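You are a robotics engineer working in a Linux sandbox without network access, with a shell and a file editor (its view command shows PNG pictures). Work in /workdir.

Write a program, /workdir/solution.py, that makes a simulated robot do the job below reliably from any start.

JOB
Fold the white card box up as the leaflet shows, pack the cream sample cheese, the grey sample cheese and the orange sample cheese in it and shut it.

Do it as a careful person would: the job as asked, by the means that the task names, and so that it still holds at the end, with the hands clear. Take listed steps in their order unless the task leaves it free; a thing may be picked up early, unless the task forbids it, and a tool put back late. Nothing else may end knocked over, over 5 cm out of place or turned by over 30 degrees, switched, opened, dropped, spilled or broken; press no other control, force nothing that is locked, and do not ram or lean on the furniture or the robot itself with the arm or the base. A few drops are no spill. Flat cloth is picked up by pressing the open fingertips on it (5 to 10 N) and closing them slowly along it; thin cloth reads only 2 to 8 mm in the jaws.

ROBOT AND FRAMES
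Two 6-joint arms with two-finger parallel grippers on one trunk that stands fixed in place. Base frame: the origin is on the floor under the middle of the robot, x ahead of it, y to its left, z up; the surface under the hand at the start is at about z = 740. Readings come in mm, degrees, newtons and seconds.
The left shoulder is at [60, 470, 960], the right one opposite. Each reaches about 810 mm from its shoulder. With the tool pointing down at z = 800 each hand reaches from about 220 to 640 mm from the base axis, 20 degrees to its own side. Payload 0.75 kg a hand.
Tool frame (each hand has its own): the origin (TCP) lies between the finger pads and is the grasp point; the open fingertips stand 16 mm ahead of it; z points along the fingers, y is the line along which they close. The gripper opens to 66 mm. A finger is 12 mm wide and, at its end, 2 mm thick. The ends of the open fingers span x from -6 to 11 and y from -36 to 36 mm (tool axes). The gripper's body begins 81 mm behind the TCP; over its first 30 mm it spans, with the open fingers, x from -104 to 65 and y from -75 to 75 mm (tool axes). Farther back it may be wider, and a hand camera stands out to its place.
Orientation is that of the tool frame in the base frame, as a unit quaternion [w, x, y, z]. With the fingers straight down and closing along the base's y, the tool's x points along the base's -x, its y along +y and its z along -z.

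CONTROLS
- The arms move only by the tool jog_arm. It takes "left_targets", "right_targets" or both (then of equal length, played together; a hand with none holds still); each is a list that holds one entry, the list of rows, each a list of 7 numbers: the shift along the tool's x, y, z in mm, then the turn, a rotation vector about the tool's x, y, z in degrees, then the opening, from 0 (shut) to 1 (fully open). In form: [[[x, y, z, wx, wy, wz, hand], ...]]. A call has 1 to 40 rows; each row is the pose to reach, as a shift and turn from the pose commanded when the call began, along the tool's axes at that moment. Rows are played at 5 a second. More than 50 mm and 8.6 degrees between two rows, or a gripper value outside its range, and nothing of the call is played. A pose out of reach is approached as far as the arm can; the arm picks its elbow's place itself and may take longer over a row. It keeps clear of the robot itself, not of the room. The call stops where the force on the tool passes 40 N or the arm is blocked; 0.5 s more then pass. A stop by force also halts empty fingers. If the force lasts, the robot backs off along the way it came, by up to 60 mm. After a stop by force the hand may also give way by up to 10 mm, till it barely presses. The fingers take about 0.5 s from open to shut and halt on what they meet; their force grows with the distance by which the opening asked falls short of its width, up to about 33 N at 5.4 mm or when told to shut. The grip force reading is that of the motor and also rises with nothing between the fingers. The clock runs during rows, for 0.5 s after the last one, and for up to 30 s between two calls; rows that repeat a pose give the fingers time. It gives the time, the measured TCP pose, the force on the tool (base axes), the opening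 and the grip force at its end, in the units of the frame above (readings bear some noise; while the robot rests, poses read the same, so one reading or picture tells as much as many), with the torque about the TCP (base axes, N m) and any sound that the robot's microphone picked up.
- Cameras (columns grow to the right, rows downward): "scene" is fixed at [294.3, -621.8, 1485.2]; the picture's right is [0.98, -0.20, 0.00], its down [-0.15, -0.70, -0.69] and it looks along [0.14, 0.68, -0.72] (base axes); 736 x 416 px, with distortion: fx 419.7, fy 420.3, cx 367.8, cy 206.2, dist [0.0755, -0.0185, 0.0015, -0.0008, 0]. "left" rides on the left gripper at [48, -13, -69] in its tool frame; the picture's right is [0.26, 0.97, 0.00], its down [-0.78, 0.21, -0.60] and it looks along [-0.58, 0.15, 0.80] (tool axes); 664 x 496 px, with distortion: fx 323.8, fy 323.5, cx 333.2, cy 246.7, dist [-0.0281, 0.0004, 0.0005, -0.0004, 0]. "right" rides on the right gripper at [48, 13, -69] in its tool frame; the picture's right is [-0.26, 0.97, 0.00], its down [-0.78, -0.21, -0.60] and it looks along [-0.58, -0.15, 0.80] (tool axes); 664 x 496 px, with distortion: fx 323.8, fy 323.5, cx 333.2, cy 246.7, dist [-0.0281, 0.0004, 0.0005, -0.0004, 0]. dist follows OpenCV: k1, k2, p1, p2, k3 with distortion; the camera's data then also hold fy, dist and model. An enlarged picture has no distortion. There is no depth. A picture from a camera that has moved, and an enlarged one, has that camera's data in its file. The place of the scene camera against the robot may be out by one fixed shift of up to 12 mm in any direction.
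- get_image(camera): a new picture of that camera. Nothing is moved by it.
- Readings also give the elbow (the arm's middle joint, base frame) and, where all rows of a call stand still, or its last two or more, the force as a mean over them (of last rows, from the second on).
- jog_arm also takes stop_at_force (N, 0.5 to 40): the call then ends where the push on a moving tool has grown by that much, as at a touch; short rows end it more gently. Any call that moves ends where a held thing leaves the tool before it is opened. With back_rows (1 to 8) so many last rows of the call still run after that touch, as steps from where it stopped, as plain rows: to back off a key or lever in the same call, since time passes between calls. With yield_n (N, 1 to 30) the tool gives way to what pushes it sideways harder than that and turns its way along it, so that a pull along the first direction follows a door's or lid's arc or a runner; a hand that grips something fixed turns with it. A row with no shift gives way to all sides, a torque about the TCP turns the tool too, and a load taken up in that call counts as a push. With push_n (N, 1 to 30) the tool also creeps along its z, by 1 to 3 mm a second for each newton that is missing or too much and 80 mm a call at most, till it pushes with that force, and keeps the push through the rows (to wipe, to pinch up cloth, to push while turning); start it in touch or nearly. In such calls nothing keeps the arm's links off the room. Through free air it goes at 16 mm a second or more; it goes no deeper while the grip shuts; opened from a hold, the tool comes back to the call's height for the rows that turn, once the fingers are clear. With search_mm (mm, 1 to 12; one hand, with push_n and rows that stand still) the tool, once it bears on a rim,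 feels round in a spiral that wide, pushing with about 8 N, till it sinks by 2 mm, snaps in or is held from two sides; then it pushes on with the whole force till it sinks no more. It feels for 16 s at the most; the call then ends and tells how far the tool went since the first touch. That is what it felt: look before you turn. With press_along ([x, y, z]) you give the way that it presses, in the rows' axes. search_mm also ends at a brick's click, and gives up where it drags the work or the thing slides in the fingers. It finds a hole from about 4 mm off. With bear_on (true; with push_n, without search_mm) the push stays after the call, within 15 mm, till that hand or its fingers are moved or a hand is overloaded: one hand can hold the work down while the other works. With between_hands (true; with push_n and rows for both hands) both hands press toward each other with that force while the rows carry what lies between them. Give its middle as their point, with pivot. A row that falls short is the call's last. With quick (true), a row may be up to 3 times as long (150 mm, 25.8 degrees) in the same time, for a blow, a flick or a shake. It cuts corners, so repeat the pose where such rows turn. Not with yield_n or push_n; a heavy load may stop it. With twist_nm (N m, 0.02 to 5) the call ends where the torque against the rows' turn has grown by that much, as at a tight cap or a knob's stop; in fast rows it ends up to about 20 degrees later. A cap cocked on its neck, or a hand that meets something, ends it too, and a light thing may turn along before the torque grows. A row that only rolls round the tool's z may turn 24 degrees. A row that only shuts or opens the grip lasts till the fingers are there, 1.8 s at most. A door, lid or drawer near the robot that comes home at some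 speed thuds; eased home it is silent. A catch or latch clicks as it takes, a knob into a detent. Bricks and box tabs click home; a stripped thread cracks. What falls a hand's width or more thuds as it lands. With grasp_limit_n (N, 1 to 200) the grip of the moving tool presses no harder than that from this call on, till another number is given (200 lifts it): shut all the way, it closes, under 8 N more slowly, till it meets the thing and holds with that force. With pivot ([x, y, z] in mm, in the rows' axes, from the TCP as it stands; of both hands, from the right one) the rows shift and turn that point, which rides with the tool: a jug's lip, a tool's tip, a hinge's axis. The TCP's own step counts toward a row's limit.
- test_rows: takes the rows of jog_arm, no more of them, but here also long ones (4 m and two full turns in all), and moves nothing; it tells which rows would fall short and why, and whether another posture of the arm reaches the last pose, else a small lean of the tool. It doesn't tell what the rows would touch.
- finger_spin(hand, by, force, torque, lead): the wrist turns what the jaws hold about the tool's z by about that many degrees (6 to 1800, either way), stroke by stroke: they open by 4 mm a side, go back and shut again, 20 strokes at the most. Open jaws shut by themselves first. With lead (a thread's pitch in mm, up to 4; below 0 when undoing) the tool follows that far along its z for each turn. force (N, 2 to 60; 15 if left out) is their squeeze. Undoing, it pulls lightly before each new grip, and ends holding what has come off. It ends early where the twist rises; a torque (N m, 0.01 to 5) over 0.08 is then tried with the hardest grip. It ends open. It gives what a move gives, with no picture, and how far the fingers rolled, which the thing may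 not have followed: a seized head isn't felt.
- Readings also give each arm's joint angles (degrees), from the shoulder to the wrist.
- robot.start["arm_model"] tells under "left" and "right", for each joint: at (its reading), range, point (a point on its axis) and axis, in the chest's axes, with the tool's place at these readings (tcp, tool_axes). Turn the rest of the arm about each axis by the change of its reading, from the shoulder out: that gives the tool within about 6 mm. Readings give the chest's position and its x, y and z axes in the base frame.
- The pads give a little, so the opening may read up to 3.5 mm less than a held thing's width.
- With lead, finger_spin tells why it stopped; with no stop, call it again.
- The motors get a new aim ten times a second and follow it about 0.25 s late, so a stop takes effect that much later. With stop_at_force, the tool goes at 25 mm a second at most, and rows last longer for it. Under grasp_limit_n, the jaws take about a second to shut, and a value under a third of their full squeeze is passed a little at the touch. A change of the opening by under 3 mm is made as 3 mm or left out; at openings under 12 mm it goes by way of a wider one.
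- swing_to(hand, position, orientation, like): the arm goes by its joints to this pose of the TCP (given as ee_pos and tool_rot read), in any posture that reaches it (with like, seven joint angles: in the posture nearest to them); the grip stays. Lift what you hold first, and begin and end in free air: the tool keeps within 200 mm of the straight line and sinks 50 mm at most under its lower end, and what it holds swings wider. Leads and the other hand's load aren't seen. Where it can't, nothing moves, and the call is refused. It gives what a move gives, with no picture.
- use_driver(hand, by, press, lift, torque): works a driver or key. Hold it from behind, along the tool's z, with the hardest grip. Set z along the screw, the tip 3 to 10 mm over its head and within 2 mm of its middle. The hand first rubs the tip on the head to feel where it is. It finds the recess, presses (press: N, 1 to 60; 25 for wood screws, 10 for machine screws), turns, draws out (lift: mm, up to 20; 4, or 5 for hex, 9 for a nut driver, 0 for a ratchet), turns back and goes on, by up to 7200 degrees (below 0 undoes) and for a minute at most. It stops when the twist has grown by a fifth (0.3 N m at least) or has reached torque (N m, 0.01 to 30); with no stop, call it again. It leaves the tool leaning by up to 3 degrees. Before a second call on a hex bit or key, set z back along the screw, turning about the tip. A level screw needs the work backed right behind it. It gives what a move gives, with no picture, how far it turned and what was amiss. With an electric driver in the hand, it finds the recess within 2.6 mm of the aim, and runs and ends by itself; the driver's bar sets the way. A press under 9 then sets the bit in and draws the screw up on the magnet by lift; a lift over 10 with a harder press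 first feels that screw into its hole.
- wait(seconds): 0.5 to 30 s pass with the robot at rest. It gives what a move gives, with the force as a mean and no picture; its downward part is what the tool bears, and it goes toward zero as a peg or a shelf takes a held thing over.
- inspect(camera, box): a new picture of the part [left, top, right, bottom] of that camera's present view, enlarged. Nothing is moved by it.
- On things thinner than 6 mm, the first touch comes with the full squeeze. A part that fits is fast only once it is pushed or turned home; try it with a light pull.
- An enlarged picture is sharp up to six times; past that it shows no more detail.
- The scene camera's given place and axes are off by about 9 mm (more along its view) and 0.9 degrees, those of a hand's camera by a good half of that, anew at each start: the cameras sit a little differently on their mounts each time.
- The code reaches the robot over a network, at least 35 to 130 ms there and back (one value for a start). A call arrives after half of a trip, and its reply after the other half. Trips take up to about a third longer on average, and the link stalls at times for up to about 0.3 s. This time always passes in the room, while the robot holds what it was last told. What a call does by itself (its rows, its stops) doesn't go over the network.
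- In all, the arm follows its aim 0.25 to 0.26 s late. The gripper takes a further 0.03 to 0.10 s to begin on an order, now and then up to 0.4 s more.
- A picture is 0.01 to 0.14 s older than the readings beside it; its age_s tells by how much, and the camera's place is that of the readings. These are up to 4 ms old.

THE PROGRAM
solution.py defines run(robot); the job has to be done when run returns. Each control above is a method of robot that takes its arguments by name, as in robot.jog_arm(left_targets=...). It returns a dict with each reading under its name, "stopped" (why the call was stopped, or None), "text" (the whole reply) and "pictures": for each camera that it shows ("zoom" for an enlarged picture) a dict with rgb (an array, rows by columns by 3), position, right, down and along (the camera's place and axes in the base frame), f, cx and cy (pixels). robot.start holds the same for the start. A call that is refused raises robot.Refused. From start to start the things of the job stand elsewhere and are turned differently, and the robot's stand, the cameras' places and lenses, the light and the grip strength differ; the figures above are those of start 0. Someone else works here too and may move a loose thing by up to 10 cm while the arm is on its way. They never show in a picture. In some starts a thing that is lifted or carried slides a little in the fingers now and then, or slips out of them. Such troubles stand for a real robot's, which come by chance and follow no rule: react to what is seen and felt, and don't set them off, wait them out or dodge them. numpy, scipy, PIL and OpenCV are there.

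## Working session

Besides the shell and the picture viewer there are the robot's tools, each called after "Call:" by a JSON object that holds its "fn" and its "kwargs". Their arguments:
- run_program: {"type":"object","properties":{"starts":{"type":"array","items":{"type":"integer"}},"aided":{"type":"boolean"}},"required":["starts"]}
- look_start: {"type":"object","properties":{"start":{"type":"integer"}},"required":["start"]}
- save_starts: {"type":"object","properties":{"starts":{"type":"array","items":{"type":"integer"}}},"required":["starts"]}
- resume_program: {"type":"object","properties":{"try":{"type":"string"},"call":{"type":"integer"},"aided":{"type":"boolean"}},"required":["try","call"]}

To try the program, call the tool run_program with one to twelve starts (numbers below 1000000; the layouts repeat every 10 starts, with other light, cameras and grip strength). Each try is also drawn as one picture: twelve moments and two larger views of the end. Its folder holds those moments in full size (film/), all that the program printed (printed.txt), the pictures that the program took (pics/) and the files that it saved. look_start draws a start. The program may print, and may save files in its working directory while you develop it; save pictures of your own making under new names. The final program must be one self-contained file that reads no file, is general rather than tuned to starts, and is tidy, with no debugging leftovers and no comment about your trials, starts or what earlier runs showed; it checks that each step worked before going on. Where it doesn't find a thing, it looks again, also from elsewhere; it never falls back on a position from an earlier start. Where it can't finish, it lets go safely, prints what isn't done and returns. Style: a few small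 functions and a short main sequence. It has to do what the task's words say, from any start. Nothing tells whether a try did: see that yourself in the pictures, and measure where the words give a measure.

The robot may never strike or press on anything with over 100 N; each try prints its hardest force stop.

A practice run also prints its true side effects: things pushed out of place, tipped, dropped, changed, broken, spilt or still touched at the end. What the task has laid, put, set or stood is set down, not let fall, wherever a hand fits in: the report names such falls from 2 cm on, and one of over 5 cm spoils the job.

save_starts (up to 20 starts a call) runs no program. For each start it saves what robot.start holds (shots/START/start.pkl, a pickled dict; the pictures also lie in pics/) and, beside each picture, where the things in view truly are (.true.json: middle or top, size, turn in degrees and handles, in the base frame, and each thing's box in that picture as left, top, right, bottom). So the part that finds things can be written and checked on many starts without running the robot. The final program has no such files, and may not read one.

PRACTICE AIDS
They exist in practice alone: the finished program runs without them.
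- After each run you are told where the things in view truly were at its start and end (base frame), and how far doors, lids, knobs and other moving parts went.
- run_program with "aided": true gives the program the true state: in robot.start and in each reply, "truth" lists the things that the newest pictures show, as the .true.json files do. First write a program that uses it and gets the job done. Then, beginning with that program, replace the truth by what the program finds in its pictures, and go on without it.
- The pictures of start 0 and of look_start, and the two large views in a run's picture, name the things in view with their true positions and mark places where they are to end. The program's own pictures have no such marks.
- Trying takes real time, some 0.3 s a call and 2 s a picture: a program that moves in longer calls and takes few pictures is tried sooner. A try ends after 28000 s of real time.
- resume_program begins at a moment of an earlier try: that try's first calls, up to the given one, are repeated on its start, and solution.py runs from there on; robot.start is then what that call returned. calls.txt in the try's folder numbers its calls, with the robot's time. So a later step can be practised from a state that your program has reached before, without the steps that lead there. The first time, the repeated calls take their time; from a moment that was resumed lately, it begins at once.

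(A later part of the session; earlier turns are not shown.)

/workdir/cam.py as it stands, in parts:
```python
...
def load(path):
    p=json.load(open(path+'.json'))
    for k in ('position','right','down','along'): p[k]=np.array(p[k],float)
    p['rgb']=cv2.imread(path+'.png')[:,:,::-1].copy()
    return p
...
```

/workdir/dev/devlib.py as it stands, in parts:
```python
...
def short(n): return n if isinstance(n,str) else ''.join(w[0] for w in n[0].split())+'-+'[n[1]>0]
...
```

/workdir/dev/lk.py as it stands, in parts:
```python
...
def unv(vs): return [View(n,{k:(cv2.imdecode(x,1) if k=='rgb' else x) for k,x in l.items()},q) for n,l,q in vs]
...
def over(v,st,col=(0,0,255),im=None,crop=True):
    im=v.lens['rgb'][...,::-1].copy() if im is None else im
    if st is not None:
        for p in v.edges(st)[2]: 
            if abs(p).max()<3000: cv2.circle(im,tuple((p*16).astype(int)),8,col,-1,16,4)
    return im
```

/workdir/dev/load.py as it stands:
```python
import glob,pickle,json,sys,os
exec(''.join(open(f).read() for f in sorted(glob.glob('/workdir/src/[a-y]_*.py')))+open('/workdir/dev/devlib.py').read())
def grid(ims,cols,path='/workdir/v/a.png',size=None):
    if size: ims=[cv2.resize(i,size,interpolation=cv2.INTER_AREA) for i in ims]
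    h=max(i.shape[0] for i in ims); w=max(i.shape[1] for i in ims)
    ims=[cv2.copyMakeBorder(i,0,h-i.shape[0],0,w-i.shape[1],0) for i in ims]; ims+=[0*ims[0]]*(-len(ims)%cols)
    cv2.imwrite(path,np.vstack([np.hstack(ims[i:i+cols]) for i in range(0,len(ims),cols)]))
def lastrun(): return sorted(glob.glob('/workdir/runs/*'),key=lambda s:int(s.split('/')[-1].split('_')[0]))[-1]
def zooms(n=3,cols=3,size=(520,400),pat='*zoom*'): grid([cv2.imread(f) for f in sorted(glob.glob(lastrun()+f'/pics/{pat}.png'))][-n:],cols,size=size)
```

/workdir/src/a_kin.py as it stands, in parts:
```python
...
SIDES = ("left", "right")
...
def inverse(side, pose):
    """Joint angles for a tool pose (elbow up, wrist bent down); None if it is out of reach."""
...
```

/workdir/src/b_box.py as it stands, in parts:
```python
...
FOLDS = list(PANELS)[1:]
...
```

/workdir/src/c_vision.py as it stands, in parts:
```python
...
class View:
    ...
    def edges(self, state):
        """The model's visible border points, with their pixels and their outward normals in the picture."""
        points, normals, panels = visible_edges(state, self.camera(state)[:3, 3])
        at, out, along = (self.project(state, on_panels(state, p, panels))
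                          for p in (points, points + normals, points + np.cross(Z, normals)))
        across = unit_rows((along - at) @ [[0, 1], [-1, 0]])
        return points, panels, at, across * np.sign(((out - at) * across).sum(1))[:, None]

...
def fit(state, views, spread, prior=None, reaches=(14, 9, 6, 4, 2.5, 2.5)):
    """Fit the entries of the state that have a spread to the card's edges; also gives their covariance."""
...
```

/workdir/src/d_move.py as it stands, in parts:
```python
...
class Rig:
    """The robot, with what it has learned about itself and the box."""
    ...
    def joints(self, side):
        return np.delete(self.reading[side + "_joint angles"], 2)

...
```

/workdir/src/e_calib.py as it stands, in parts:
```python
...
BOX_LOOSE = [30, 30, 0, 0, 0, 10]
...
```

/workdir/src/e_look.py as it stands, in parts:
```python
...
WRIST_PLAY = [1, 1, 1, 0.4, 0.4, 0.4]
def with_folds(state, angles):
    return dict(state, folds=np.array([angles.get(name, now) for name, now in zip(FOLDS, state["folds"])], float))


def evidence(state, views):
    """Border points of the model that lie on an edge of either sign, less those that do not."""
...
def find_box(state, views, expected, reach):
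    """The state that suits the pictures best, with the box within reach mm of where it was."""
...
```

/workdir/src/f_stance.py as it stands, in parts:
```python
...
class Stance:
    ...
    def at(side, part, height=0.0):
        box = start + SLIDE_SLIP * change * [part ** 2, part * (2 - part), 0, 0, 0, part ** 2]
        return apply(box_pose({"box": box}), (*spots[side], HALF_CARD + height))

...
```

```bash
cd /workdir && cat dev/logs.py dev/txt.py dev/forces.py dev/t22.py dev/lk.py; ls runs | tail -20; for s in 1 2 4 6 7 9; do echo == $s; cat runs/059_start$s/printed.txt | cut -c1-900; done
```

```text
#!/usr/bin/env python3
"""logs.py RUNsSTART side n0 n1: tip places in the box frame (actual, goal), forces"""
exec(open('/workdir/dev/load.py').read())
r=sys.argv[1].split('s'); f=open(glob.glob(f'/workdir/runs/{int(r[0]):03d}_start{r[1] if len(r)>1 else "*"}')[0]+'/log.pkl','rb')
while 1:
    try: n,v=pickle.load(f)
    except EOFError: break
    if not int(sys.argv[3])<=n<=int(sys.argv[4]): continue
    d=pickle.loads(v); R=Rig.__new__(Rig); R.state=d['state']; R.reading=d['reading']; R.hands={h:type('H',(),d['hands'][h]) for h in SIDES}
    s=f'{n} '
    for h in SIDES:
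        if h[0] not in sys.argv[2]: continue
        M=np.linalg.inv(box_pose(R.state)); w=R.reading[h+'_gripper_width']; J=lambda p: ','.join(f'{v:.0f}' for v in p)
        s+=f"|{h[0]} w{w:.0f} tips {J(apply(M@R.pose(h),(2.5,-w/2-1,16)))} {J(apply(M@R.pose(h),(2.5,w/2+1,16)))} e {J(apply(M@R.pose(h),(2.5,0,16))-apply(M@R.goal(h),(2.5,0,16)))} F {J(R.reading[h+'_ft_force'])} "
    T=R.reading.get('truth') or []; b=[t for t in T if t['name']=='white card box']
    ang={short(TN[t['name'][15:]]):t['now'] for t in T if 'now' in t}
    print(s,J([*b[0]['centre'][:2],b[0]['yaw']%360-180]) if b else '',' '.join(f'{k}={v:.0f}' for k,v in ang.items() if abs(v-LAST.get(k,0))>2),'STOP' if R.reading['stopped'] else ''); LAST.update(ang)
exec(open('/workdir/dev/load.py').read())
r=sys.argv[1].split('s'); f=open(glob.glob(f'/workdir/runs/{int(r[0]):03d}_start{r[1] if len(r)>1 else "*"}')[0]+'/log.pkl','rb')
while 1:
    try: n,v=pickle.load(f)
    except EOFError: break
    if not int(sys.argv[2])<=n<=int(sys.argv[3]): continue
    d=pickle.loads(v); R=d['reading']
    ex=[l for l in R['text'].split('\n') if not l.startswith(('t:','left_','right_','chest','left joints','right joints'))]
    if ex or R['stopped']: print(n,R['t'],R['stopped'],ex)
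exec(open('/workdir/dev/load.py').read())
for a in sys.argv[1:]:
  r=a.split('s'); f=open(glob.glob(f'/workdir/runs/{int(r[0]):03d}_start{r[1] if len(r)>1 else "*"}')[0]+'/log.pkl','rb'); out=[];dr=[]
  while 1:
    try: n,v=pickle.load(f)
    except EOFError: break
    d=pickle.loads(v); R=Rig.__new__(Rig); R.state=d['state']; R.reading=d['reading']; R.hands={h:type('H',(),d['hands'][h]) for h in SIDES}
    for h in SIDES:
        F=np.array(R.reading[h+'_ft_force'])
        if np.linalg.norm(F)>29: out.append(f"{n}{h[0]}:{np.linalg.norm(F):.0f}({','.join(f'{x:.0f}' for x in F)})")
        e=np.linalg.norm((R.pose(h)-R.goal(h))[:3,3])
        if R.goal(h)[2,3]>810 and not R.hands[h].row[7:].any() and e>8: dr.append(f'{n}{h[0]}:{e:.0f}')
  print(a,' '.join(out[:40])); print('   drift',' '.join(dr[:20]))
exec(open('/workdir/dev/lk.py').read())
for r in sys.argv[1:]:
    prev=None; print(r); E=[]
    for f in sorted(glob.glob(f'runs/{r}/look*')):
        vs,st,ex,true,tc=loadlook(f)
        st=dict(st,folds=prev if prev is not None else 0*st['folds']); t=time.time()
        s=find_box(st,vs,ex,36); prev=s['folds']; e=(s['box']-true['box'])[[0,1,5]]; E.append(e)
        bad=' '.join(f'{short(n)}:{a:.0f}/{b:.0f}' for n,a,b in zip(FOLDS,s['folds'],true['folds']) if abs(a-b)>7)
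        if bad or abs(e).max()>2.5: print(' ',f[-7:-4],e.round(1),'%.2f %d'%agreement(s,vs),bad,[short(n) for n in ex],f'{evidence(s,vs):.0f}/{evidence(dict(s,folds=true["folds"]),vs):.0f}')
    print(np.mean(E,0),np.std(E,0),time.time()-t)
exec(open('/workdir/dev/load.py').read())
def unv(vs): return [View(n,{k:(cv2.imdecode(x,1) if k=='rgb' else x) for k,x in l.items()},q) for n,l,q in vs]
def loadlook(f):
    vs,st,ex,tb,tf,tc=pickle.load(open(f,'rb'))[:6]; true=with_folds(st,tf); true['box']=st['box'].copy(); true['box'][[0,1,5]]=tb
    return unv(vs),st,ex,true,tc
def over(v,st,col=(0,0,255),im=None,crop=True):
    im=v.lens['rgb'][...,::-1].copy() if im is None else im
    if st is not None:
        for p in v.edges(st)[2]: 
            if abs(p).max()<3000: cv2.circle(im,tuple((p*16).astype(int)),8,col,-1,16,4)
    return im
047_start0
048_start0
049_start0
050_start0
051_start0
052_start0
053_start0
054_start0
055_start0
056_start0
057_start8
058_start13
058_start15
058_start17
059_start1
059_start2
059_start4
059_start6
059_start7
059_start9
== 1
cal off [1.1 1.  0.3] agree 0.91 edge 200.0
Hitch: the grey cheese does not stay in its place
[128] 398,-77,-7 s+=86/85; Hitch: the arm was stopped: stopped in row 5 (right hand): the force on the tool passed its limit at 40 N (the readings are from after the stop); the commanded pose is now the measured one
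[180] 410,-69,3 s-=92/87; [196] 411,-69,3 be-=88/90; [224] 401,-74,1 be+=90/91; [240] 401,-73,1 fe-=79/80; [256] 401,-71,2 fe+=80/80; Hitch: the arm was stopped: stopped in row 3 (left hand): the force on the tool passed its limit at 41 N (the readings are from after the stop); the commanded pose is now the measured one
Hitch: the arm was stopped: stopped in row 3 (left hand): the force on the tool passed its limit at 40 N (the readings are from after the stop); the commanded pose is now the measured one
Hitch: the arm was stopped: stopped in row 3 (left hand): the force on the tool passed its limit at 40 N (the readings are from after the stop); the commanded pose is now the measured one
Hitch: the arm was stopped: stopped in row 3 (left hand): the force on the tool passed its limit at 40 N (the readings are from after the stop); the commanded pose is now the measured one
[328] 398,-68,2 rim=3/-0 inner=3/-0; Not done: folding the box, packing the cream cheese, packing the grey cheese, packing the orange cheese, shutting the box (these panels are not folded: ['rim', 'inner']).
== 2
cal off [ 8.5 -4.1  0.2] agree 0.78 edge 296.0
[103] 393,-77,0 s+=85/84; [128] 399,-76,3 s-=92/87; [144] 400,-77,3 be-=90/90; [160] 398,-79,2 be+=91/90; [176] 399,-78,2 fe-=81/82; [192] 399,-77,3 fe+=82/82; [224] 400,-74,2 rim=60/64 inner=15/10; [248] 402,-71,2 front=51/50;   [276] LOOK True [-0. -1.  0.] 0.83 924 rim:99/82
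[276] 405,-71,1 front=90/90 rim=82/82 inner=89/97;   [318] LOOK True [ 0.  1. -0.] 0.76 865 w+:115/95
[318] 409,31,-2 w+=95/95; Hitch: the arm was stopped: too hard or too far
Hitch: the arm was stopped: stopped in row 3 (right hand): the force on the tool passed its limit at 40 N (the readings are from after the stop); the commanded pose is now the measured one
Hitch: the arm was stopped: stopped in row 3 (right hand): the force on the tool passed its limit at 40 N (the readings are from after the stop); the commanded pose is now the measured one
Hitch: the arm was stopped: too hard or too far
[405] 400,41,4 w-=4/1; Not done: folding the box, packing the cream cheese, packing the grey cheese, packing the orange cheese, shutting the box (these panels are not folded: [('wing', -1)]).
== 4
cal off [-0.9 -5.1 -1. ] agree 0.99 edge 233.0
[103] 400,-77,-6 s+=86/84; [145] 406,-76,-1 s-=85/88; [161] 407,-77,-1 be-=93/91; [177] 407,-78,-1 be+=90/90; [193] 407,-78,-1 fe-=81/84; [209] 405,-77,-0 fe+=81/82; Hitch: the arm was stopped: stopped in row 3 (left hand): the force on the tool passed its limit at 40 N (the readings are from after the stop); the commanded pose is now the measured one
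Hitch: the arm was stopped: stopped in row 3 (left hand): the force on the tool passed its limit at 40 N (the readings are from after the stop); the commanded pose is now the measured one
  [245] LOOK True [-1. -0.  1.] 0.86 1085 inner:15/-0
Hitch: the arm was stopped: too hard or too far
[281] 398,-76,-1 rim=69/65 inner=15/11; [305] 398,-76,-1 front=48/48; [365] 403,-79,-1 front=84/89 rim=99/93 inner=90/87; [407] 410,29,-2 w+=96/95; [437] 408,27,-0 w-=90/94; [472] 409,24,0 flap=58/56; [518] 402,31,3 back=41/41; [538] cream [-31. -21.  20.]; [552] grey [ 34. -23.  20.]; [566] orange [ 2. 29. 18.];   [584] LOOK True [ 1. -2.  1.] 0.90 762 flap:69/84
[584] 399,25,5 back=91/88 lid=94/95 flap=84/84; The box is folded, packed and shut.
== 6
cal off [ 4.1 -2.7  0.2] agree 0.99 edge 290.0
[104] 402,-75,-5 s+=84/84;   [141] LOOK True [-0.  0. -1.] 0.80 888 s-:68/87
[141] 410,-73,2 s-=87/87; [157] 410,-73,2 be-=88/90; [173] 409,-76,0 be+=91/91; [189] 410,-74,0 fe-=81/82; [205] 408,-74,1 fe+=83/83;   [237] LOOK True [ 1. -0. -1.] 0.79 895 inner:120/11
[237] 410,-70,0 rim=70/67 inner=11/11; [261] 411,-67,1 front=51/51; Hitch: the arm was stopped: stopped in row 1 (left hand): the held thing left the tool; the commanded pose is now the measured one
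  [297] LOOK True [-0.  0. -1.] 0.85 920 rim:89/67 inner:2/30
[323] 411,-75,0 front=91/89 rim=95/89 inner=93/90; [365] 411,32,-2 w+=94/94; [390] 408,33,0 w-=92/94; [415] 407,32,1 flap=56/57; [432] 407,32,1 back=37/39; [452] cream [-37. -27.  20.]; [468] grey [ 23. -26.  20.]; [484] orange [-4. 26. 18.];   [502] LOOK True [-0.  4. -0.] 0.79 569 flap:120/84
[502] 407,29,1 back=81/88 lid=101/95 flap=84/84; The box is folded, packed and shut.
== 7
cal off [ 4.5 -4.8 -0.1] agree 0.99 edge 338.0
[84] 408,-72,-3 s+=84/84;   [109] LOOK True [ 0. -0.  0.] 0.85 803 s-:61/87
[109] 413,-71,-1 s-=87/87; [125] 413,-72,-1 be-=91/90; [141] 413,-74,-2 be+=91/91; [157] 413,-73,-2 fe-=81/83; [173] 412,-70,-1 fe+=83/84;   [205] LOOK True [-0.  1. -1.] 0.77 806 inner:117/10
[205] 414,-68,-2 rim=71/63 inner=10/10; [229] 415,-67,-2 front=48/49; Hitch: the arm was stopped: stopped in row 1 (left hand): the held thing left the tool; the commanded pose is now the measured one
  [264] LOOK True [-1.  2.  0.] 0.80 711 inner:7/23
Hitch: the arm was stopped: stopped in row 1 (left hand): the held thing left the tool; the commanded pose is now the measured one
[422] 412,-76,0 front=79/89 rim=98/91 inner=90/88; Not done: folding the box, packing the cream cheese, packing the grey cheese, packing the orange cheese, shutting the box (these panels are not folded: ['front', 'rim', 'inner']).
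== 9
cal off [-0.4 -1.6 -0.1] agree 1.00 edge 284.0
[113] 396,-77,-5 s+=86/85; [150] 407,-73,3 s-=92/86; [166] 408,-74,3 be-=88/91; [182] 407,-76,2 be+=90/91; [198] 408,-75,2 fe-=80/82; [214] 408,-74,3 fe+=82/82; Hitch: the arm was stopped: stopped in row 3 (left hand): the force on the tool passed its limit at 42 N (the readings are from after the stop); the commanded pose is now the measured one
Hitch: the arm was stopped: stopped in row 3 (left hand): the force on the tool passed its limit at 40 N (the readings are from after the stop); the commanded pose is now the measured one
  [250] LOOK True [ 1.  1. -0.] 0.80 979 inner:18/0
Hitch: the left hand cannot reach [412.  64. 780.]
[301] 402,-71,2 rim=71/62 inner=5/14; [325] 404,-70,2 front=49/50; [353] 406,-70,1 front=96/89 rim=96/87 inner=93/92; [395] 413,29,-4 w+=95/96; [432] 399,37,6 w-=89/91; [467] 397,37,7 flap=55/57; [484] 397,36,7 back=38/40; [498] cream [-29. -27.  20.]; [512] grey [ 31. -27.  20.]; [526] orange [-2. 26. 18.];   [544] LOOK True [ 1.  3. -0.] 0.77 636 flap:123/85
[544] 395,36,7 back=83/88 lid=99/95 flap=85/85; The box is folded, packed and shut.
```

```bash
cd /workdir && echo 59s1; python3 dev/logs.py 59s1 l 260 266;  python3 dev/logs.py 59s1 r 129 136; echo 59s2; python3 dev/logs.py 59s2 r 322 330; python3 dev/logs.py 59s2 l 195 204; echo 59s4;  python3 dev/logs.py 59s4 l 213 220; python3 dev/logs.py 59s4 l 248 262; echo 59s6; python3 dev/logs.py 59s6 l 208 216; echo 59s7;  python3 dev/logs.py 59s7 l 176 184; echo 59s9; python3 dev/logs.py 59s9 l 218 225;  python3 dev/logs.py 59s9 l 252 262
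```

```text
59s1
260 |l w66 tips -122,166,266 -64,202,266 e -0,-1,8 F 1,-2,-3  399,-72,2 be-=90 be+=90 s-=87 s+=85 fe-=80 fe+=80 
261 |l w66 tips -122,166,267 -64,202,267 e -0,-1,8 F 2,-1,-3  399,-72,2  
262 |l w66 tips 18,127,69 18,195,65 e -1,-0,-1 F -5,9,2  399,-72,2  
263 |l w66 tips 18,126,15 18,194,8 e -1,2,0 F 1,-2,4  399,-72,2  
264 |l w66 tips 18,127,6 18,195,0 e -2,4,4 F -9,8,26  399,-72,2  
265 |l w60 tips 19,132,5 19,194,1 e 0,1,-0 F 0,-0,-0  399,-71,2  STOP
266 |l w66 tips 6,146,132 5,214,127 e -1,3,-1 F 6,-8,-4  399,-71,2  
129 |r w8 tips 8,-200,20 2,-193,20 e -1,-1,1 F 0,-0,4  396,-78,-8 s+=85 fe+=-4 be+=-4 
132 |r w8 tips 9,-200,20 2,-193,20 e -1,-1,1 F 0,-0,4  396,-78,-8  
133 |r w8 tips 8,-200,4 2,-193,4 e -2,-1,0 F -2,-3,13  396,-79,-8  
134 |r w8 tips 12,-198,4 6,-191,4 e -0,0,0 F 1,2,2  397,-77,-7  STOP
135 |r w8 tips 12,-198,4 6,-191,4 e -0,0,0 F 1,1,1  397,-77,-7  
59s2
322 |r w64 tips -169,-681,252 -128,-629,252 e 1,-2,3 F -1,2,-1  400,34,-2 be-=90 be+=90 w+=95 s-=89 s+=89 inner=97 rim=82 
323 |r w64 tips -169,-681,252 -128,-629,252 e 1,-3,4 F -2,2,-1  401,34,-2  
324 |r w64 tips -124,-242,66 -58,-243,67 e -1,3,1 F -6,-6,1  401,34,-2  
325 |r w64 tips -122,-246,8 -56,-246,11 e 1,-1,2 F 3,0,3  401,34,-2  
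326 |r w66 tips -124,-245,-1 -57,-246,2 e -1,-0,5 F -5,-4,30  401,34,-2  
327 |r w54 tips -113,-245,-0 -57,-245,2 e -0,-1,0 F -17,-14,32  401,34,-2  
328 |r w59 tips -116,-244,-0 -55,-244,3 e -0,-0,0 F -0,2,-1  401,35,-2  STOP
329 |r w54 tips -112,-244,-0 -56,-244,3 e 1,-0,0 F 0,1,0  401,35,-2  
196 |l w64 tips -116,172,266 -59,206,267 e 2,0,8 F 2,-2,-3  391,-73,3 be-=90 be+=90 s-=86 s+=84 fe-=82 fe+=82 
197 |l w64 tips -116,172,267 -59,206,267 e 2,0,8 F 1,-2,-3  391,-73,3  
198 |l w64 tips 17,125,69 17,191,68 e -3,0,-3 F -6,10,2  391,-73,3  
199 |l w64 tips 17,123,14 17,190,10 e -3,-0,-3 F -0,-2,2  391,-73,3  
200 |l w64 tips 16,125,1 17,191,-2 e -3,2,-2 F -3,3,14  391,-73,3  
201 |l w53 tips 17,132,0 17,187,-3 e -2,4,-3 F -6,18,19  391,-73,3  
202 |l w49 tips 17,133,-1 16,177,25 e -3,8,-10 F -11,26,17  391,-73,3 inner=24 rim=12 fe-=95 
203 |l w65 tips 18,122,48 18,186,66 e -1,-1,-1 F 7,-13,-4  391,-73,3 inner=6 rim=0 fe-=82 
204 |l w65 tips 18,123,48 18,187,65 e -1,-1,-1 F 7,-12,-4  391,-72,2  
59s4
213 |l w64 tips -154,668,248 -196,719,249 e 1,2,0 F -3,-4,-2  408,-71,0 be+=90 be-=91 s+=85 s-=88 fe+=82 fe-=84 
214 |l w64 tips -153,668,249 -196,719,249 e 1,3,0 F -2,-4,-3  408,-71,0  
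215 |l w64 tips 17,130,70 18,196,66 e -2,2,-1 F -7,10,2  408,-71,0  
216 |l w64 tips 18,124,13 18,189,6 e -1,-1,-2 F 1,-1,4  408,-71,0  
217 |l w64 tips 18,124,8 18,190,1 e -1,-0,6 F -5,3,22  408,-71,0  
218 |l w52 tips 19,133,6 18,186,1 e -0,-0,0 F -0,-4,4  408,-71,0  STOP
219 |l w59 tips 5,142,133 4,203,127 e -1,-0,-1 F 8,-9,-3  408,-71,0  
249 |l w64 tips -148,667,248 -190,719,248 e 2,1,-0 F -2,-4,-3  404,-71,0 be+=90 be-=91 s+=85 s-=88 fe+=82 fe-=84 
250 |l w64 tips -148,668,248 -190,719,248 e 2,1,-0 F -2,-4,-2  404,-71,0  
251 |l w64 tips 18,125,72 18,191,72 e -1,0,-0 F -6,10,2  404,-71,0  
252 |l w64 tips 19,124,16 19,190,13 e -0,0,-1 F 2,-2,3  404,-71,0  
253 |l w64 tips 19,125,4 19,191,1 e -0,1,-0 F -1,-1,14  404,-71,0  
254 |l w55 tips 20,130,4 19,186,1 e -0,3,-1 F -2,10,19  404,-71,0  
255 |l w47 tips 19,134,4 19,175,31 e -0,1,0 F -14,30,21  404,-71,0 inner=26 rim=12 fe+=86 s+=88 fe-=92 
256 |l w55 tips -11,132,108 -8,181,138 e -16,-12,-21 F 10,-17,-3  404,-71,0 s+=85 s-=83 fe+=82 fe-=84 inner=6 rim=1 
258 |l w55 tips 4,144,123 4,192,154 e -4,3,-18 F -3,2,-2  400,-73,0  
260 |l w64 tips -126,165,262 -71,202,262 e -0,-0,4 F 6,-10,2  400,-73,0  
59s6
209 |l w65 tips -121,166,267 -65,203,267 e 1,0,8 F 2,-2,-2  404,-71,1 be-=90 be+=91 s-=88 s+=85 fe-=82 fe+=83 
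210 |l w65 tips -121,165,267 -65,203,267 e 1,0,8 F 1,-2,-2  404,-71,1  
211 |l w65 tips 19,125,68 19,192,65 e -1,-1,-4 F -7,9,2  404,-71,1  
212 |l w65 tips 22,124,12 22,191,7 e 3,-0,-4 F 1,-2,3  404,-71,1  
213 |l w65 tips 23,124,6 23,191,1 e 4,1,3 F 3,-5,16  404,-71,1  
214 |l w52 tips 24,137,4 23,191,0 e 4,9,2 F -3,16,24  404,-69,1  
215 |l w47 tips 23,137,3 23,179,27 e 4,10,-5 F -5,16,17  405,-69,1 inner=27 rim=8 fe+=87 fe-=88 
216 |l w65 tips 21,124,45 20,189,62 e 1,0,-2 F 8,-14,-4  405,-69,1 inner=8 rim=1 fe+=83 fe-=82 
59s7
177 |l w64 tips -161,660,251 -203,711,251 e 1,1,3 F -1,-2,-2  408,-66,0 be-=90 be+=91 s-=87 s+=84 fe-=83 fe+=84 
178 |l w64 tips -160,660,251 -203,712,251 e 1,1,3 F -2,-2,-1  408,-66,0  
179 |l w64 tips 17,126,70 18,193,68 e -2,1,-2 F -5,9,2  408,-66,0  
180 |l w64 tips 17,124,14 17,190,9 e -2,-0,-2 F 1,-2,4  408,-66,0  
181 |l w64 tips 16,126,5 16,192,1 e -3,2,2 F -8,9,21  408,-66,0  
182 |l w58 tips 17,131,4 16,190,1 e -3,6,1 F -9,18,27  408,-66,0  
183 |l w51 tips 17,131,3 17,177,30 e -2,6,-4 F -12,24,20  408,-66,0 inner=24 rim=14 fe-=96 
184 |l w64 tips 18,123,47 18,187,64 e -1,-1,-1 F 8,-14,-4  410,-67,-1 inner=5 rim=1 fe-=83 
59s9
218 |l w66 tips -120,169,265 -62,205,265 e 0,-0,6 F 3,-3,-2  407,-73,3 be+=91 be-=91 s+=86 s-=87 fe-=82 fe+=82 
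219 |l w66 tips -120,169,265 -62,205,265 e 0,-0,6 F 2,-2,-3  407,-73,3  
220 |l w66 tips 18,126,69 18,194,67 e -1,1,-2 F -7,9,2  407,-73,3  
221 |l w66 tips 16,125,13 16,192,8 e -3,1,-3 F 1,-3,3  407,-73,3  
222 |l w66 tips 15,126,5 15,194,1 e -4,3,3 F -11,9,24  407,-73,3  
223 |l w66 tips 15,127,6 15,194,2 e -0,0,1 F 2,-1,-0  407,-72,3  STOP
224 |l w66 tips 3,145,133 2,213,129 e -1,4,0 F 7,-9,-3  407,-72,3  
254 |l w65 tips -118,171,267 -61,206,267 e -1,-0,8 F 0,-0,-2  402,-73,3 be+=90 be-=91 s+=86 s-=86 fe+=82 fe-=82 
255 |l w65 tips -118,171,267 -61,206,267 e -1,-0,9 F 2,-0,-2  402,-73,3  
256 |l w65 tips 18,123,74 18,190,76 e -2,2,-0 F -7,10,2  402,-73,3  
257 |l w65 tips 17,122,16 16,189,15 e -3,-1,-3 F 1,-3,3  402,-73,3  
258 |l w65 tips 17,123,4 17,190,3 e -2,-0,-2 F 4,-8,12  402,-73,3  
259 |l w59 tips 17,125,4 16,186,3 e -3,1,-2 F -4,11,15  402,-73,3  
260 |l w8 tips 4,133,4 4,142,9 e -16,-9,-18 F -7,17,6  402,-72,3 fe-=98 
261 |l w16 tips -6,145,126 -5,161,137 e 2,1,-2 F 10,-18,-2  402,-72,3 fe-=82 
```

```bash
cd /workdir && cat > dev/jl.py <<'E'
exec(open('/workdir/dev/load.py').read())
r=sys.argv[1].split('s'); f=open(glob.glob(f'/workdir/runs/{int(r[0]):03d}_start{r[1] if len(r)>1 else "*"}')[0]+'/log.pkl','rb')
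h={'l':'left','r':'right'}[sys.argv[2]]
while 1:
    try: n,v=pickle.load(f)
    except EOFError: break
    if not int(sys.argv[3])<=n<=int(sys.argv[4]): continue
    d=pickle.loads(v); R=Rig.__new__(Rig); R.state=d['state']; R.reading=d['reading']; R.hands={h:type('H',(),d['hands'][h]) for h in SIDES}
    H=R.hands[h]; qc=inverse(h,H.command)
    print(n,'q',H.row[:6].round(0),'err',(R.joints(h)-H.row[:6]).round(1),'cmd-q',None if qc is None else (qc-R.joints(h)).round(1),'pre',H.row[7:].round(1),R.reading[h+'_ft_force'])
E
python3 dev/jl.py 59s1 l 260 265; python3 dev/jl.py 59s4 l 214 218;  python3 dev/jl.py 59s4 l 250 257; python3 dev/jl.py 59s2 r 323 327; python3 -c "
import pickle
d=pickle.load(open('/workdir/shots/0/start.pkl','rb'))
for j in d['arm_model']['left']['joints'] if 'joints' in d['arm_model']['left'] else d['arm_model']['left']: print(j)
"
```

```text
260 q [56.  5. 93.  0. 67.  1.] err [ 0.3 -0.5 -0.7 -0.4  0.5  0.5] cmd-q [-0.1 -1.6 -0.2  0.1 -0.4  0. ] pre [0. 0. 0. 0. 0. 0.] [1.2, -2.3, -3.4]
261 q [56.  5. 93.  0. 67.  1.] err [ 0.3 -0.6 -0.7 -0.4  0.5  0.5] cmd-q [-0.1 -1.5 -0.2  0.1 -0.4  0. ] pre [0. 0. 0. 0. 0. 0.] [2.1, -0.9, -2.8]
262 q [ 54.  32.  93. -27.  41.  76.] err [ 0.   0.   0.2  0.3 -0.4 -0.6] cmd-q [-0.3 -0.4 -1.1 -0.6 -0.1  1.1] pre [0. 0. 0. 0. 0. 0.] [-5.2, 8.6, 2.2]
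263 q [ 54.  39.  94. -32.  32.  83.] err [-0.1 -0.2  0.4  0.2 -0.  -0.2] cmd-q [-0.2 -0.1 -0.2 -0.5 -0.4  0.7] pre [0. 0. 0. 0. 0. 0.] [0.6, -1.8, 3.5]
264 q [ 54.  41.  94. -33.  31.  85.] err [ 0.1 -0.7  0.4  0.2  1.1 -0.4] cmd-q [-0.   1.4 -0.1  0.3 -0.9  0.3] pre [ 0.2  1.1  0.7  0.7  0.7 -0.7] [-9.0, 7.6, 25.6]
265 q [ 54.  40.  94. -33.  33.  84.] err [0. 0. 0. 0. 0. 0.] cmd-q [-0.  -1.2 -0.3  0.  -0.2  0. ] pre [0. 0. 0. 0. 0. 0.] [0.1, -0.1, -0.3]
214 q [-40. -23. 123.  -0.  81.  -4.] err [-0.2  0.3 -0.4 -0.1 -0.4 -0.6] cmd-q [-0.1 -0.6 -0.5 -0.1 -0.1  0.1] pre [0. 0. 0. 0. 0. 0.] [-2.4, -3.7, -3.2]
215 q [ 52.  34.  89. -26.  43.  66.] err [-0.1 -0.3  0.6  0.1 -0.2 -0.3] cmd-q [ 0.3 -0.1 -1.5 -0.4  0.2 -0.2] pre [0. 0. 0. 0. 0. 0.] [-7.0, 9.6, 2.1]
216 q [ 52.  40.  91. -30.  34.  72.] err [ 0.1  0.4 -0.3  0.5  0.2 -0.3] cmd-q [-0.3 -0.7  0.5 -0.8 -0.6  0.8] pre [0. 0. 0. 0. 0. 0.] [0.8, -1.4, 3.7]
217 q [ 52.  42.  91. -31.  33.  73.] err [ 0.2 -0.6 -0.   0.1  1.  -0.2] cmd-q [-0.1  1.3  0.3  0.3 -0.8  0.1] pre [ 0.2  1.1  0.6  0.7  0.7 -0.6] [-4.9, 3.2, 22.0]
218 q [ 52.  42.  91. -30.  34.  73.] err [0. 0. 0. 0. 0. 0.] cmd-q [ 0.  -1.2 -0.3 -0.  -0.2  0. ] pre [0. 0. 0. 0. 0. 0.] [-0.1, -4.1, 3.5]
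250 q [-40. -23. 123.  -0.  81.  -4.] err [ 0.1 -0.1  0.  -0.2 -0.7 -0.4] cmd-q [-0.4 -0.2 -0.9 -0.   0.2 -0.1] pre [0. 0. 0. 0. 0. 0.] [-2.0, -4.1, -1.6]
251 q [ 54.  35.  86. -27.  48.  66.] err [-0.   0.  -0.1  0.5  0.3 -0.6] cmd-q [ 0.3 -0.4 -0.8 -0.8 -0.2  0.1] pre [0. 0. 0. 0. 0. 0.] [-6.3, 10.5, 1.5]
252 q [ 53.  41.  89. -30.  39.  72.] err [-0.1  0.1 -0.2  0.8  0.1 -0.6] cmd-q [-0.2 -0.5  0.4 -1.  -0.6  1.1] pre [0. 0. 0. 0. 0. 0.] [1.7, -2.2, 3.2]
253 q [ 53.  42.  89. -31.  37.  73.] err [-0.1  0.1 -0.   0.3  0.2 -0.3] cmd-q [-0.1  0.6  0.7  0.3  0.   0.1] pre [ 0.   1.1  0.7  0.8  0.7 -0.6] [-0.9, -0.9, 14.1]
254 q [ 53.  43.  89. -31.  38.  73.] err [-0.3  0.   0.   0.8  0.4 -0.4] cmd-q [ 2.5  0.5 -0.5  0.9 -1.9  0.5] pre [ 2.2  0.9  0.3  1.7 -1.1 -0.3] [-1.5, 9.7, 19.2]
255 q [ 60.  64.  46. -35.  89.  56.] err [0. 0. 0. 0. 0. 0.] cmd-q [ 0.  -1.3 -0.3  0.  -0.2  0. ] pre [0. 0. 0. 0. 0. 0.] [-13.9, 29.5, 20.6]
256 q [ 60.  48.  53. -35.  97.  51.] err [ 1.8  0.5  2.5  1.4 -3.2  1. ] cmd-q [-1.5 -2.7 -2.3 -1.6  3.3 -1.5] pre [0. 0. 0. 0. 0. 0.] [9.7, -16.7, -2.7]
323 q [-40. -24. 124.   2.  81.   1.] err [-0.1 -0.2 -0.7 -0.3  0.   0.1] cmd-q [-0.1 -0.1 -0.2  0.  -0.5  0.4] pre [0. 0. 0. 0. 0. 0.] [-2.0, 1.8, -0.6]
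324 q [ 45.  16. 118.   3.  47. 138.] err [ 0.4 -0.2  0.   0.2 -0.4  0.6] cmd-q [-0.2 -0.1 -0.9  0.1 -0.1 -0.1] pre [0. 0. 0. 0. 0. 0.] [-5.5, -6.0, 1.2]
325 q [ 47.  24. 121.  -0.  35. 141.] err [-0.1 -0.3  0.1 -0.1 -0.1 -0.2] cmd-q [ 0.4 -0.   0.1 -0.2 -0.4  0.7] pre [0. 0. 0. 0. 0. 0.] [3.1, 0.4, 3.3]
326 q [ 47.  26. 121.  -1.  33. 142.] err [ 0.1 -1.   0.3 -0.1  0.4  0.8] cmd-q [ 0.2  1.5  0.4  0.4 -0.4 -0.3] pre [ 0.   0.9  0.5  0.5  0.4 -0. ] [-5.3, -4.5, 29.5]
327 q [ 46.  26. 120.  -1.  34. 142.] err [0. 0. 0. 0. 0. 0.] cmd-q [ 0.  -1.3 -0.4  0.  -0.2  0. ] pre [0. 0. 0. 0. 0. 0.] [-16.6, -14.5, 32.4]
at
range
point
axis
slides
tcp
tool_axes
```

```bash
cd /workdir && python3 dev/logs.py 59s1 lr 128 136; python3 dev/jl.py 59s1 r 132 135; python3 dev/logs.py 59s1 lr 140 156;  python3 dev/forces.py 59s1 59s2 59s4 59s6 59s7 59s9
```

```text
128 |l w66 tips -143,151,262 -92,196,262 e -1,1,3 F 6,-8,1 |r w65 tips -109,-581,248 -73,-525,248 e 1,1,-0 F -4,4,-3  396,-78,-8 fe+=-4 s+=85 be+=-4 
129 |l w18 tips -3,42,14 12,55,14 e -0,4,-5 F 1,-2,3 |r w8 tips 8,-200,20 2,-193,20 e -1,-1,1 F 0,-0,4  396,-78,-8  
132 |l w18 tips -2,42,14 13,55,14 e -0,4,-5 F 1,-2,3 |r w8 tips 9,-200,20 2,-193,20 e -1,-1,1 F 0,-0,4  396,-78,-8  
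133 |l w8 tips 1,46,3 9,52,3 e -0,4,-1 F -2,4,19 |r w8 tips 8,-200,4 2,-193,4 e -2,-1,0 F -2,-3,13  396,-79,-8  
134 |l w8 tips 1,48,3 8,54,3 e -0,0,-0 F -4,4,2 |r w8 tips 12,-198,4 6,-191,4 e -0,0,0 F 1,2,2  397,-77,-7  STOP
135 |l w16 tips -15,60,127 -2,72,127 e -0,1,-3 F 8,-14,-1 |r w8 tips 12,-198,4 6,-191,4 e -0,0,0 F 1,1,1  397,-77,-7  
132 q [ 32.  20. 127.  -1.  19.   1.] err [ 0.  -0.3  0.3 -0.4  0.1 -0.2] cmd-q [ 0.2 -0.1 -0.1  0.2 -0.5 -0.2] pre [0. 0. 0. 0. 0. 0.] [0.1, -0.1, 4.0]
133 q [ 32.  23. 127.  -1.  16.   1.] err [ 0.  -0.1  0.3 -0.5 -0.  -0.1] cmd-q [ 0.2  0.5  0.3  0.3  0.2 -0.3] pre [0.  0.7 0.4 0.  0.6 0. ] [-2.3, -3.1, 13.2]
134 q [ 32.  23. 126.  -1.  17.   0.] err [0. 0. 0. 0. 0. 0.] cmd-q [ 0.  -1.3 -0.3  0.  -0.2 -0. ] pre [0. 0. 0. 0. 0. 0.] [0.7, 2.0, 1.9]
135 q [ 32.  23. 126.  -1.  17.   0.] err [0.  0.  0.  0.1 0.  0. ] cmd-q [ 0.  -1.3 -0.3 -0.1 -0.2 -0. ] pre [0. 0. 0. 0. 0. 0.] [0.9, 1.0, 1.1]
142 |l w66 tips -143,148,261 -93,193,261 e -3,-0,2 F 6,-8,1 |r w66 tips -109,-584,251 -73,-526,251 e -0,-1,2 F -4,4,-3  397,-77,-7 fe+=-4 s+=85 be+=-4 
143 |l w66 tips -142,149,261 -91,193,261 e -3,-0,2 F 6,-8,1 |r w66 tips -119,-583,251 -82,-526,251 e -0,-1,2 F -4,4,-3  397,-77,-7  
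144 |l w8 tips -1,44,12 6,51,12 e -3,3,-7 F -6,7,3 |r w8 tips 6,-202,17 -0,-194,17 e -3,-3,-2 F -2,0,4  397,-77,-7  
147 |l w8 tips -1,44,12 7,51,12 e -3,3,-7 F -6,7,3 |r w8 tips 6,-202,17 -0,-194,17 e -3,-3,-2 F -2,0,4  397,-77,-7  
148 |l w8 tips -1,44,3 7,51,3 e -2,3,-1 F -2,2,17 |r w8 tips 6,-203,4 -1,-195,4 e -4,-3,-0 F -5,-3,19  397,-77,-7  
149 |l w8 tips -3,47,3 4,54,3 e 3,6,-1 F 4,3,12 |r w8 tips 44,-195,4 38,-187,4 e -4,-0,0 F -16,-5,19  403,-73,0  
150 |l w8 tips -8,41,92 -1,48,92 e -2,-0,-2 F 0,-1,-5 |r w8 tips 49,-194,97 42,-185,97 e 0,1,4 F -1,2,-6  403,-74,0  
151 |l w66 tips -121,172,262 -63,207,262 e -3,-0,3 F 7,-8,2 |r w66 tips -121,-250,260 -160,-194,260 e 1,-1,1 F 1,-1,-4  403,-74,0  
154 |l w66 tips -122,173,262 -64,208,262 e -3,1,3 F 7,-8,1 |r w66 tips -217,-554,249 -171,-504,249 e -1,2,0 F -4,3,-4  403,-74,0  
155 |l w66 tips -134,165,262 -77,202,262 e -3,1,3 F 7,-8,1 |r w66 tips -197,-567,249 -153,-514,249 e -2,2,0 F -4,3,-4  403,-74,0  
156 |l w8 tips 5,39,13 -5,39,13 e 0,0,-3 F -8,8,4 |r w66 tips -196,-567,250 -152,-515,250 e -1,1,1 F -2,5,-2  403,-74,0  
59s1 282l:32(-13,13,26)
   drift 137l:19 261l:8 268l:15 279l:8 286l:16 293l:8 296l:8 297l:9 304l:15 311l:8 314l:8 315l:9 322l:14
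59s2 202l:33(-11,26,17) 266l:29(-10,18,21) 296r:30(-10,-4,28) 326r:30(-5,-4,30) 327r:39(-17,-14,32) 358r:36(-16,-15,28) 376r:30(-1,-4,30) 394r:30(0,-3,30) 395r:40(-16,-13,34)
   drift 181l:8 197l:8 249l:8 252l:8 253l:9 331l:21 362l:18 380l:19 399l:19
59s4 255l:39(-14,30,21) 323l:31(-13,20,20) 355l:29(-13,22,15) 357l:30(-13,22,16) 421r:29(-12,-10,25)
   drift 221l:15 239l:14 256l:29 258l:18 258r:24 438r:9 441r:9 442r:9 473r:8 476r:8 477r:9
59s6 228l:32(-18,18,18) 315l:31(-12,21,20) 348r:35(-20,-11,27) 374r:31(-14,-10,26) 399r:33(-10,-17,27) 400r:33(-11,-18,25)
   drift 43l:8 190l:8 193l:8 194l:9 210l:8 291l:19 501l:9 502l:9
59s7 182l:34(-9,18,27) 183l:34(-12,24,20) 196l:30(-18,17,18) 412l:29(-12,22,14)
   drift 110r:8 113r:8 114r:8 258l:15 318l:16
59s9 279l:37(-11,29,20)
   drift 203l:8 226l:14 244l:13 251l:8 254l:8 255l:9 263l:14 326l:9 329l:9 330l:9 543l:8 544l:8
```

```bash
cd /workdir && python3 dev/logs.py 59s6 l 270 290;  python3 dev/logs.py 59s7 l 238 256; python3 dev/logs.py 59s7 l 300 316;
```

```text
272 |l w66 tips -121,175,261 -63,210,261 e -3,2,2 F 6,-9,1  403,-74,2 inner=8 rim=57 fe-=82 front=50 fe+=83 s-=82 s+=82 be-=90 be+=90 
273 |l w66 tips -133,173,261 -76,209,261 e -3,2,2 F 6,-9,1  403,-74,2  
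274 |l w66 tips -134,174,261 -77,210,261 e -3,3,2 F 4,-7,0  403,-74,2  
277 |l w66 tips -134,174,261 -77,211,261 e -3,3,2 F 4,-7,0  403,-74,2  
278 |l w66 tips -134,175,261 -77,211,261 e -3,3,2 F 4,-8,1  403,-74,2  
279 |l w66 tips 4,94,81 4,133,26 e 4,2,-4 F -7,7,5  404,-74,2 rim=60 
280 |l w66 tips 4,80,76 4,120,21 e 4,3,-4 F -7,7,4  404,-74,2 rim=68 front=55 
281 |l w66 tips -4,34,78 -5,86,34 e -5,1,-5 F -9,14,4  403,-74,2 rim=60 front=88 fe-=97 fe+=98 
282 |l w44 tips -3,54,65 -3,86,32 e -3,-0,-6 F 8,-4,-1  405,-75,1  
283 |l w44 tips -3,48,58 -4,85,31 e -4,-1,-2 F -7,10,5  405,-74,1 rim=64 inner=15 front=91 fe-=101 fe+=103 
284 |l w41 tips 0,48,40 0,87,22 e -8,0,-8 F -9,10,5  405,-74,1 rim=92 inner=19 front=88 fe+=91 fe-=91 s+=89 s-=89 
285 |l w38 tips 4,48,35 4,88,34 e -4,1,-6 F -10,15,4  405,-74,1 rim=97 inner=23 
286 |l w35 tips 5,50,26 5,87,26 e -3,0,-6 F 9,-12,3  405,-74,1 inner=36 
287 |l w30 tips 4,55,18 4,86,18 e -3,-0,-7 F 9,-13,2  405,-74,1 inner=50 
288 |l w22 tips 5,62,17 5,86,17 e 0,1,-0 F 5,-8,1  405,-75,1 inner=61 STOP
289 |l w30 tips -8,73,139 -8,105,139 e -2,-1,-4 F 10,-16,-2  404,-72,2 inner=30 rim=68 s+=85 s-=88 fe-=86 front=53 
240 |l w66 tips -112,671,249 -152,726,250 e 0,0,1 F -3,-5,-3  410,-69,0 be-=90 s-=84 be+=91 s+=83 fe-=82 inner=7 
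241 |l w66 tips -154,663,249 -197,716,250 e 0,0,1 F -3,-5,-3  410,-69,0  
242 |l w66 tips -153,664,250 -195,717,250 e 1,2,2 F -2,-4,-2  410,-69,0 fe+=84 
245 |l w66 tips -152,665,250 -194,718,250 e 1,2,2 F -2,-4,-2  410,-69,0  
246 |l w66 tips -152,666,250 -194,719,251 e 2,2,2 F -3,-4,-1  410,-69,0  
247 |l w66 tips 2,92,85 2,131,29 e 2,1,-1 F -6,6,5  410,-69,0 rim=62 front=47 
248 |l w66 tips 1,79,77 1,118,21 e 1,2,-3 F -7,7,4  410,-69,0 rim=64 front=44 
249 |l w66 tips -2,33,80 -3,85,36 e -2,0,-3 F -8,13,4  410,-69,0 rim=59 front=89 fe+=98 fe-=96 
250 |l w44 tips -2,53,65 -2,85,32 e -2,-1,-5 F 5,-3,-2  411,-69,0  
251 |l w44 tips -2,48,59 -2,85,32 e -2,-1,-0 F -8,11,5  411,-69,0 rim=62 inner=17 fe-=99 fe+=101 
252 |l w41 tips 2,48,43 3,86,23 e -5,-0,-5 F -8,9,5  411,-69,0 rim=91 front=89 fe+=92 fe-=92 s+=89 s-=89 
253 |l w38 tips 6,49,37 6,89,34 e -2,2,-3 F -9,12,5  411,-69,0 rim=97 inner=21 fe+=90 fe-=90 
254 |l w35 tips 6,50,31 6,87,31 e -1,0,-2 F -7,13,6  411,-69,0 inner=32 
255 |l w29 tips 6,55,22 6,86,22 e -0,-0,0 F -7,10,1  411,-69,0 inner=50 STOP
256 |l w37 tips -7,68,146 -7,106,146 e -1,1,-1 F 10,-14,-1  411,-69,0 inner=23 rim=64 s+=84 s-=87 fe-=85 
300 |l w66 tips -132,668,249 -173,722,249 e -1,0,0 F -4,-3,-4  404,-70,2 be-=90 s-=87 be+=91 s+=84 fe-=84 inner=23 
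301 |l w66 tips -131,669,250 -173,723,250 e 0,2,1 F -2,-2,-2  404,-70,2 fe+=84 
304 |l w66 tips -131,670,250 -172,724,250 e 0,2,1 F -2,-2,-2  404,-70,2  
305 |l w66 tips -131,670,250 -172,724,250 e 0,2,1 F -3,-2,-0  404,-70,2  
306 |l w66 tips 1,93,84 1,133,29 e 1,2,-1 F -6,5,5  404,-70,2 rim=64 front=49 
307 |l w66 tips 2,79,78 1,118,22 e 1,2,-2 F -6,6,4  404,-70,2  
308 |l w66 tips -2,33,79 -3,84,35 e -2,-1,-4 F -8,13,4  404,-70,2 rim=58 front=90 fe-=93 fe+=98 
309 |l w44 tips -5,54,64 -5,86,31 e -5,-0,-7 F 4,-1,-2  404,-70,2 rim=64 front=86 fe-=89 fe+=90 
310 |l w44 tips -4,49,55 -4,86,29 e -4,0,-4 F -9,11,3  404,-70,2 rim=68 fe+=93 
311 |l w41 tips 1,47,43 1,86,26 e -7,-0,-5 F -8,9,5  405,-70,2 rim=80 inner=30 s+=88 
312 |l w37 tips 4,50,33 4,89,30 e -4,2,-7 F -9,14,4  405,-70,2 rim=92 inner=34 fe+=89 fe-=89 
313 |l w34 tips 4,51,27 4,87,27 e -3,1,-6 F -7,12,5  405,-70,2 rim=96 inner=39 
314 |l w30 tips 5,54,21 5,86,21 e -3,-1,-4 F 3,-4,5  405,-70,2 inner=47 
315 |l w22 tips 5,61,19 5,85,19 e 0,1,-0 F -5,9,1  405,-70,2 inner=59 STOP
316 |l w30 tips -6,74,143 -6,106,144 e 0,1,-2 F 10,-16,-0  404,-66,2 inner=28 rim=64 s-=87 s+=84 fe-=85 
```

```bash
cd /workdir && cat dev/load.py dev/ed.py; cat > dev/t26.py <<'E'
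exec(open('/workdir/dev/lk.py').read())
import matplotlib; matplotlib.use('Agg')
E
python3 dev/t26.py; nproc; ls runs/059_start7/look* | wc -l
```

```text
import glob,pickle,json,sys,os
exec(''.join(open(f).read() for f in sorted(glob.glob('/workdir/src/[a-y]_*.py')))+open('/workdir/dev/devlib.py').read())
def grid(ims,cols,path='/workdir/v/a.png',size=None):
    if size: ims=[cv2.resize(i,size,interpolation=cv2.INTER_AREA) for i in ims]
    h=max(i.shape[0] for i in ims); w=max(i.shape[1] for i in ims)
    ims=[cv2.copyMakeBorder(i,0,h-i.shape[0],0,w-i.shape[1],0) for i in ims]; ims+=[0*ims[0]]*(-len(ims)%cols)
    cv2.imwrite(path,np.vstack([np.hstack(ims[i:i+cols]) for i in range(0,len(ims),cols)]))
def lastrun(): return sorted(glob.glob('/workdir/runs/*'),key=lambda s:int(s.split('/')[-1].split('_')[0]))[-1]
def zooms(n=3,cols=3,size=(520,400),pat='*zoom*'): grid([cv2.imread(f) for f in sorted(glob.glob(lastrun()+f'/pics/{pat}.png'))][-n:],cols,size=size)
import re,glob
def sub(p,a,b,n=1):
    p='/workdir/'+p; s=open(p).read(); assert a in s,(p,a); open(p,'w').write(s.replace(a,b) if n==0 else s.replace(a,b,n))
def cut(p,a,b,new):
    p='/workdir/'+p; s=open(p).read(); i=s.index(a); j=s.index(b,i) if b else len(s); open(p,'w').write(s[:i]+new+s[j:]); return s[i:j]
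2
46Traceback (most recent call last):
  File "/workdir/dev/t26.py", line 2, in <module>
    import matplotlib; matplotlib.use('Agg')
    ^^^^^^^^^^^^^^^^^
ModuleNotFoundError: No module named 'matplotlib'
```

```bash
cd /workdir && cat >> dev/lk.py <<'E'
def loadl(f):
    vs,st,ex,tb,tf,tc,after=pickle.load(open(f,'rb')); true=with_folds(st,tf); true['box']=st['box'].copy(); true['box'][[0,1,5]]=tb
    return unv(vs),st,ex,true,tc,after
E
cat > dev/t26.py <<'E'
exec(open('/workdir/dev/lk.py').read())
ims=[]
for a in sys.argv[1:]:
    r,n=a.split(':'); r=r.split('s'); f=f'runs/{int(r[0]):03d}_start{r[1]}/look_{int(n):03d}.pkl'
    vs,st,ex,true,tc,after=loadl(f)
    s=find_box(st,vs,ex,0)
    tr=fit(true,vs,{"box":BOX_LOOSE,"left":WRIST_PLAY,"right":WRIST_PLAY},true,(5,3,2.5))[0]
    print(a,[f"{short(n)}:{s['folds'][FOLDS.index(n)]:.0f}/{true['folds'][FOLDS.index(n)]:.0f}" for n in FOLDS])
    print(' ev found',[round(evidence(s,[v])) for v in vs],'true',[round(evidence(tr,[v])) for v in vs])
    for n in ex:
        print('  ',short(n),' '.join(f'{x}:{evidence(with_folds(tr,{n:x}),vs)-evidence(tr,vs):.0f}' for x in range(0,126,6)))
    for v in vs:
        im=over(v,s); im=over(v,tr,(0,160,0),im); at=v.edges(tr)[2]; lo=np.clip(at.min(0)-20,0,None).astype(int); hi=(at.max(0)+20).astype(int)
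        im=im[lo[1]:hi[1],lo[0]:hi[0]]; k=min(600/im.shape[1],430/im.shape[0]); ims.append(cv2.resize(im,None,fx=k,fy=k,interpolation=cv2.INTER_CUBIC))
grid(ims,3)
E
python3 dev/t26.py 59s7:109 59s7:205 59s7:422
```

```text
59s7:109 ['front:-1/0', 'rim:1/0', 'inner:0/0', 'back:-0/-0', 'lid:-0/0', 'flap:-0/0', 's+:84/84', 'fe+:-0/-0', 'be+:-0/-0', 'w+:0/0', 's-:61/87', 'fe-:-6/-12', 'be-:-1/-12', 'w-:2/0']
 ev found [216, 149, 144] true [206, 154, 148]
   s- 0:-24 6:-25 12:-25 18:-26 24:-25 30:-24 36:-24 42:-24 48:-23 54:-21 60:-18 66:-22 72:-22 78:-22 84:-27 90:1 96:-36 102:-59 108:-71 114:-80 120:-81
59s7:205 ['front:-1/0', 'rim:71/63', 'inner:117/10', 'back:1/-0', 'lid:-1/0', 'flap:0/0', 's+:85/84', 'fe+:83/83', 'be+:91/91', 'w+:-0/0', 's-:86/86', 'fe-:80/81', 'be-:91/90', 'w-:3/0']
 ev found [198, 168, 151] true [212, 145, 148]
   rim 0:-45 6:-41 12:-39 18:-35 24:-29 30:-21 36:-24 42:-17 48:-13 54:-8 60:-12 66:0 72:-21 78:-32 84:-34 90:-13 96:-14 102:-22 108:-29 114:-40 120:-48
   inner 0:-7 6:-17 12:1 18:-11 24:-8 30:-15 36:-19 42:-17 48:-18 54:-22 60:-27 66:-30 72:-39 78:-45 84:-46 90:-44 96:-36 102:-33 108:-28 114:-20 120:9
59s7:422 ['front:79/89', 'rim:98/91', 'inner:90/88', 'back:-1/0', 'lid:1/-0', 'flap:-0/0', 's+:90/89', 'fe+:84/90', 'be+:92/90', 'w+:1/0', 's-:88/89', 'fe-:83/90', 'be-:93/89', 'w-:-1/0']
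 ev found [204, 173, 157] true [164, 133, 151]
   front 0:-17 6:-19 12:-24 18:-28 24:-31 30:-40 36:-40 42:-34 48:-21 54:-5 60:-15 66:-10 72:-4 78:51 84:12 90:0 96:2 102:-1 108:-7 114:12 120:16
   rim 0:-26 6:-24 12:-26 18:-28 24:-25 30:-22 36:-20 42:-22 48:-23 54:-22 60:-21 66:-4 72:-4 78:-2 84:-2 90:-5 96:8 102:1 108:13 114:1 120:-9
   inner 0:-19 6:-22 12:-22 18:-21 24:-25 30:-24 36:-23 42:-23 48:-21 54:-20 60:-15 66:-4 72:-3 78:-2 84:-4 90:0 96:24 102:2 108:6 114:-6 120:-16
```

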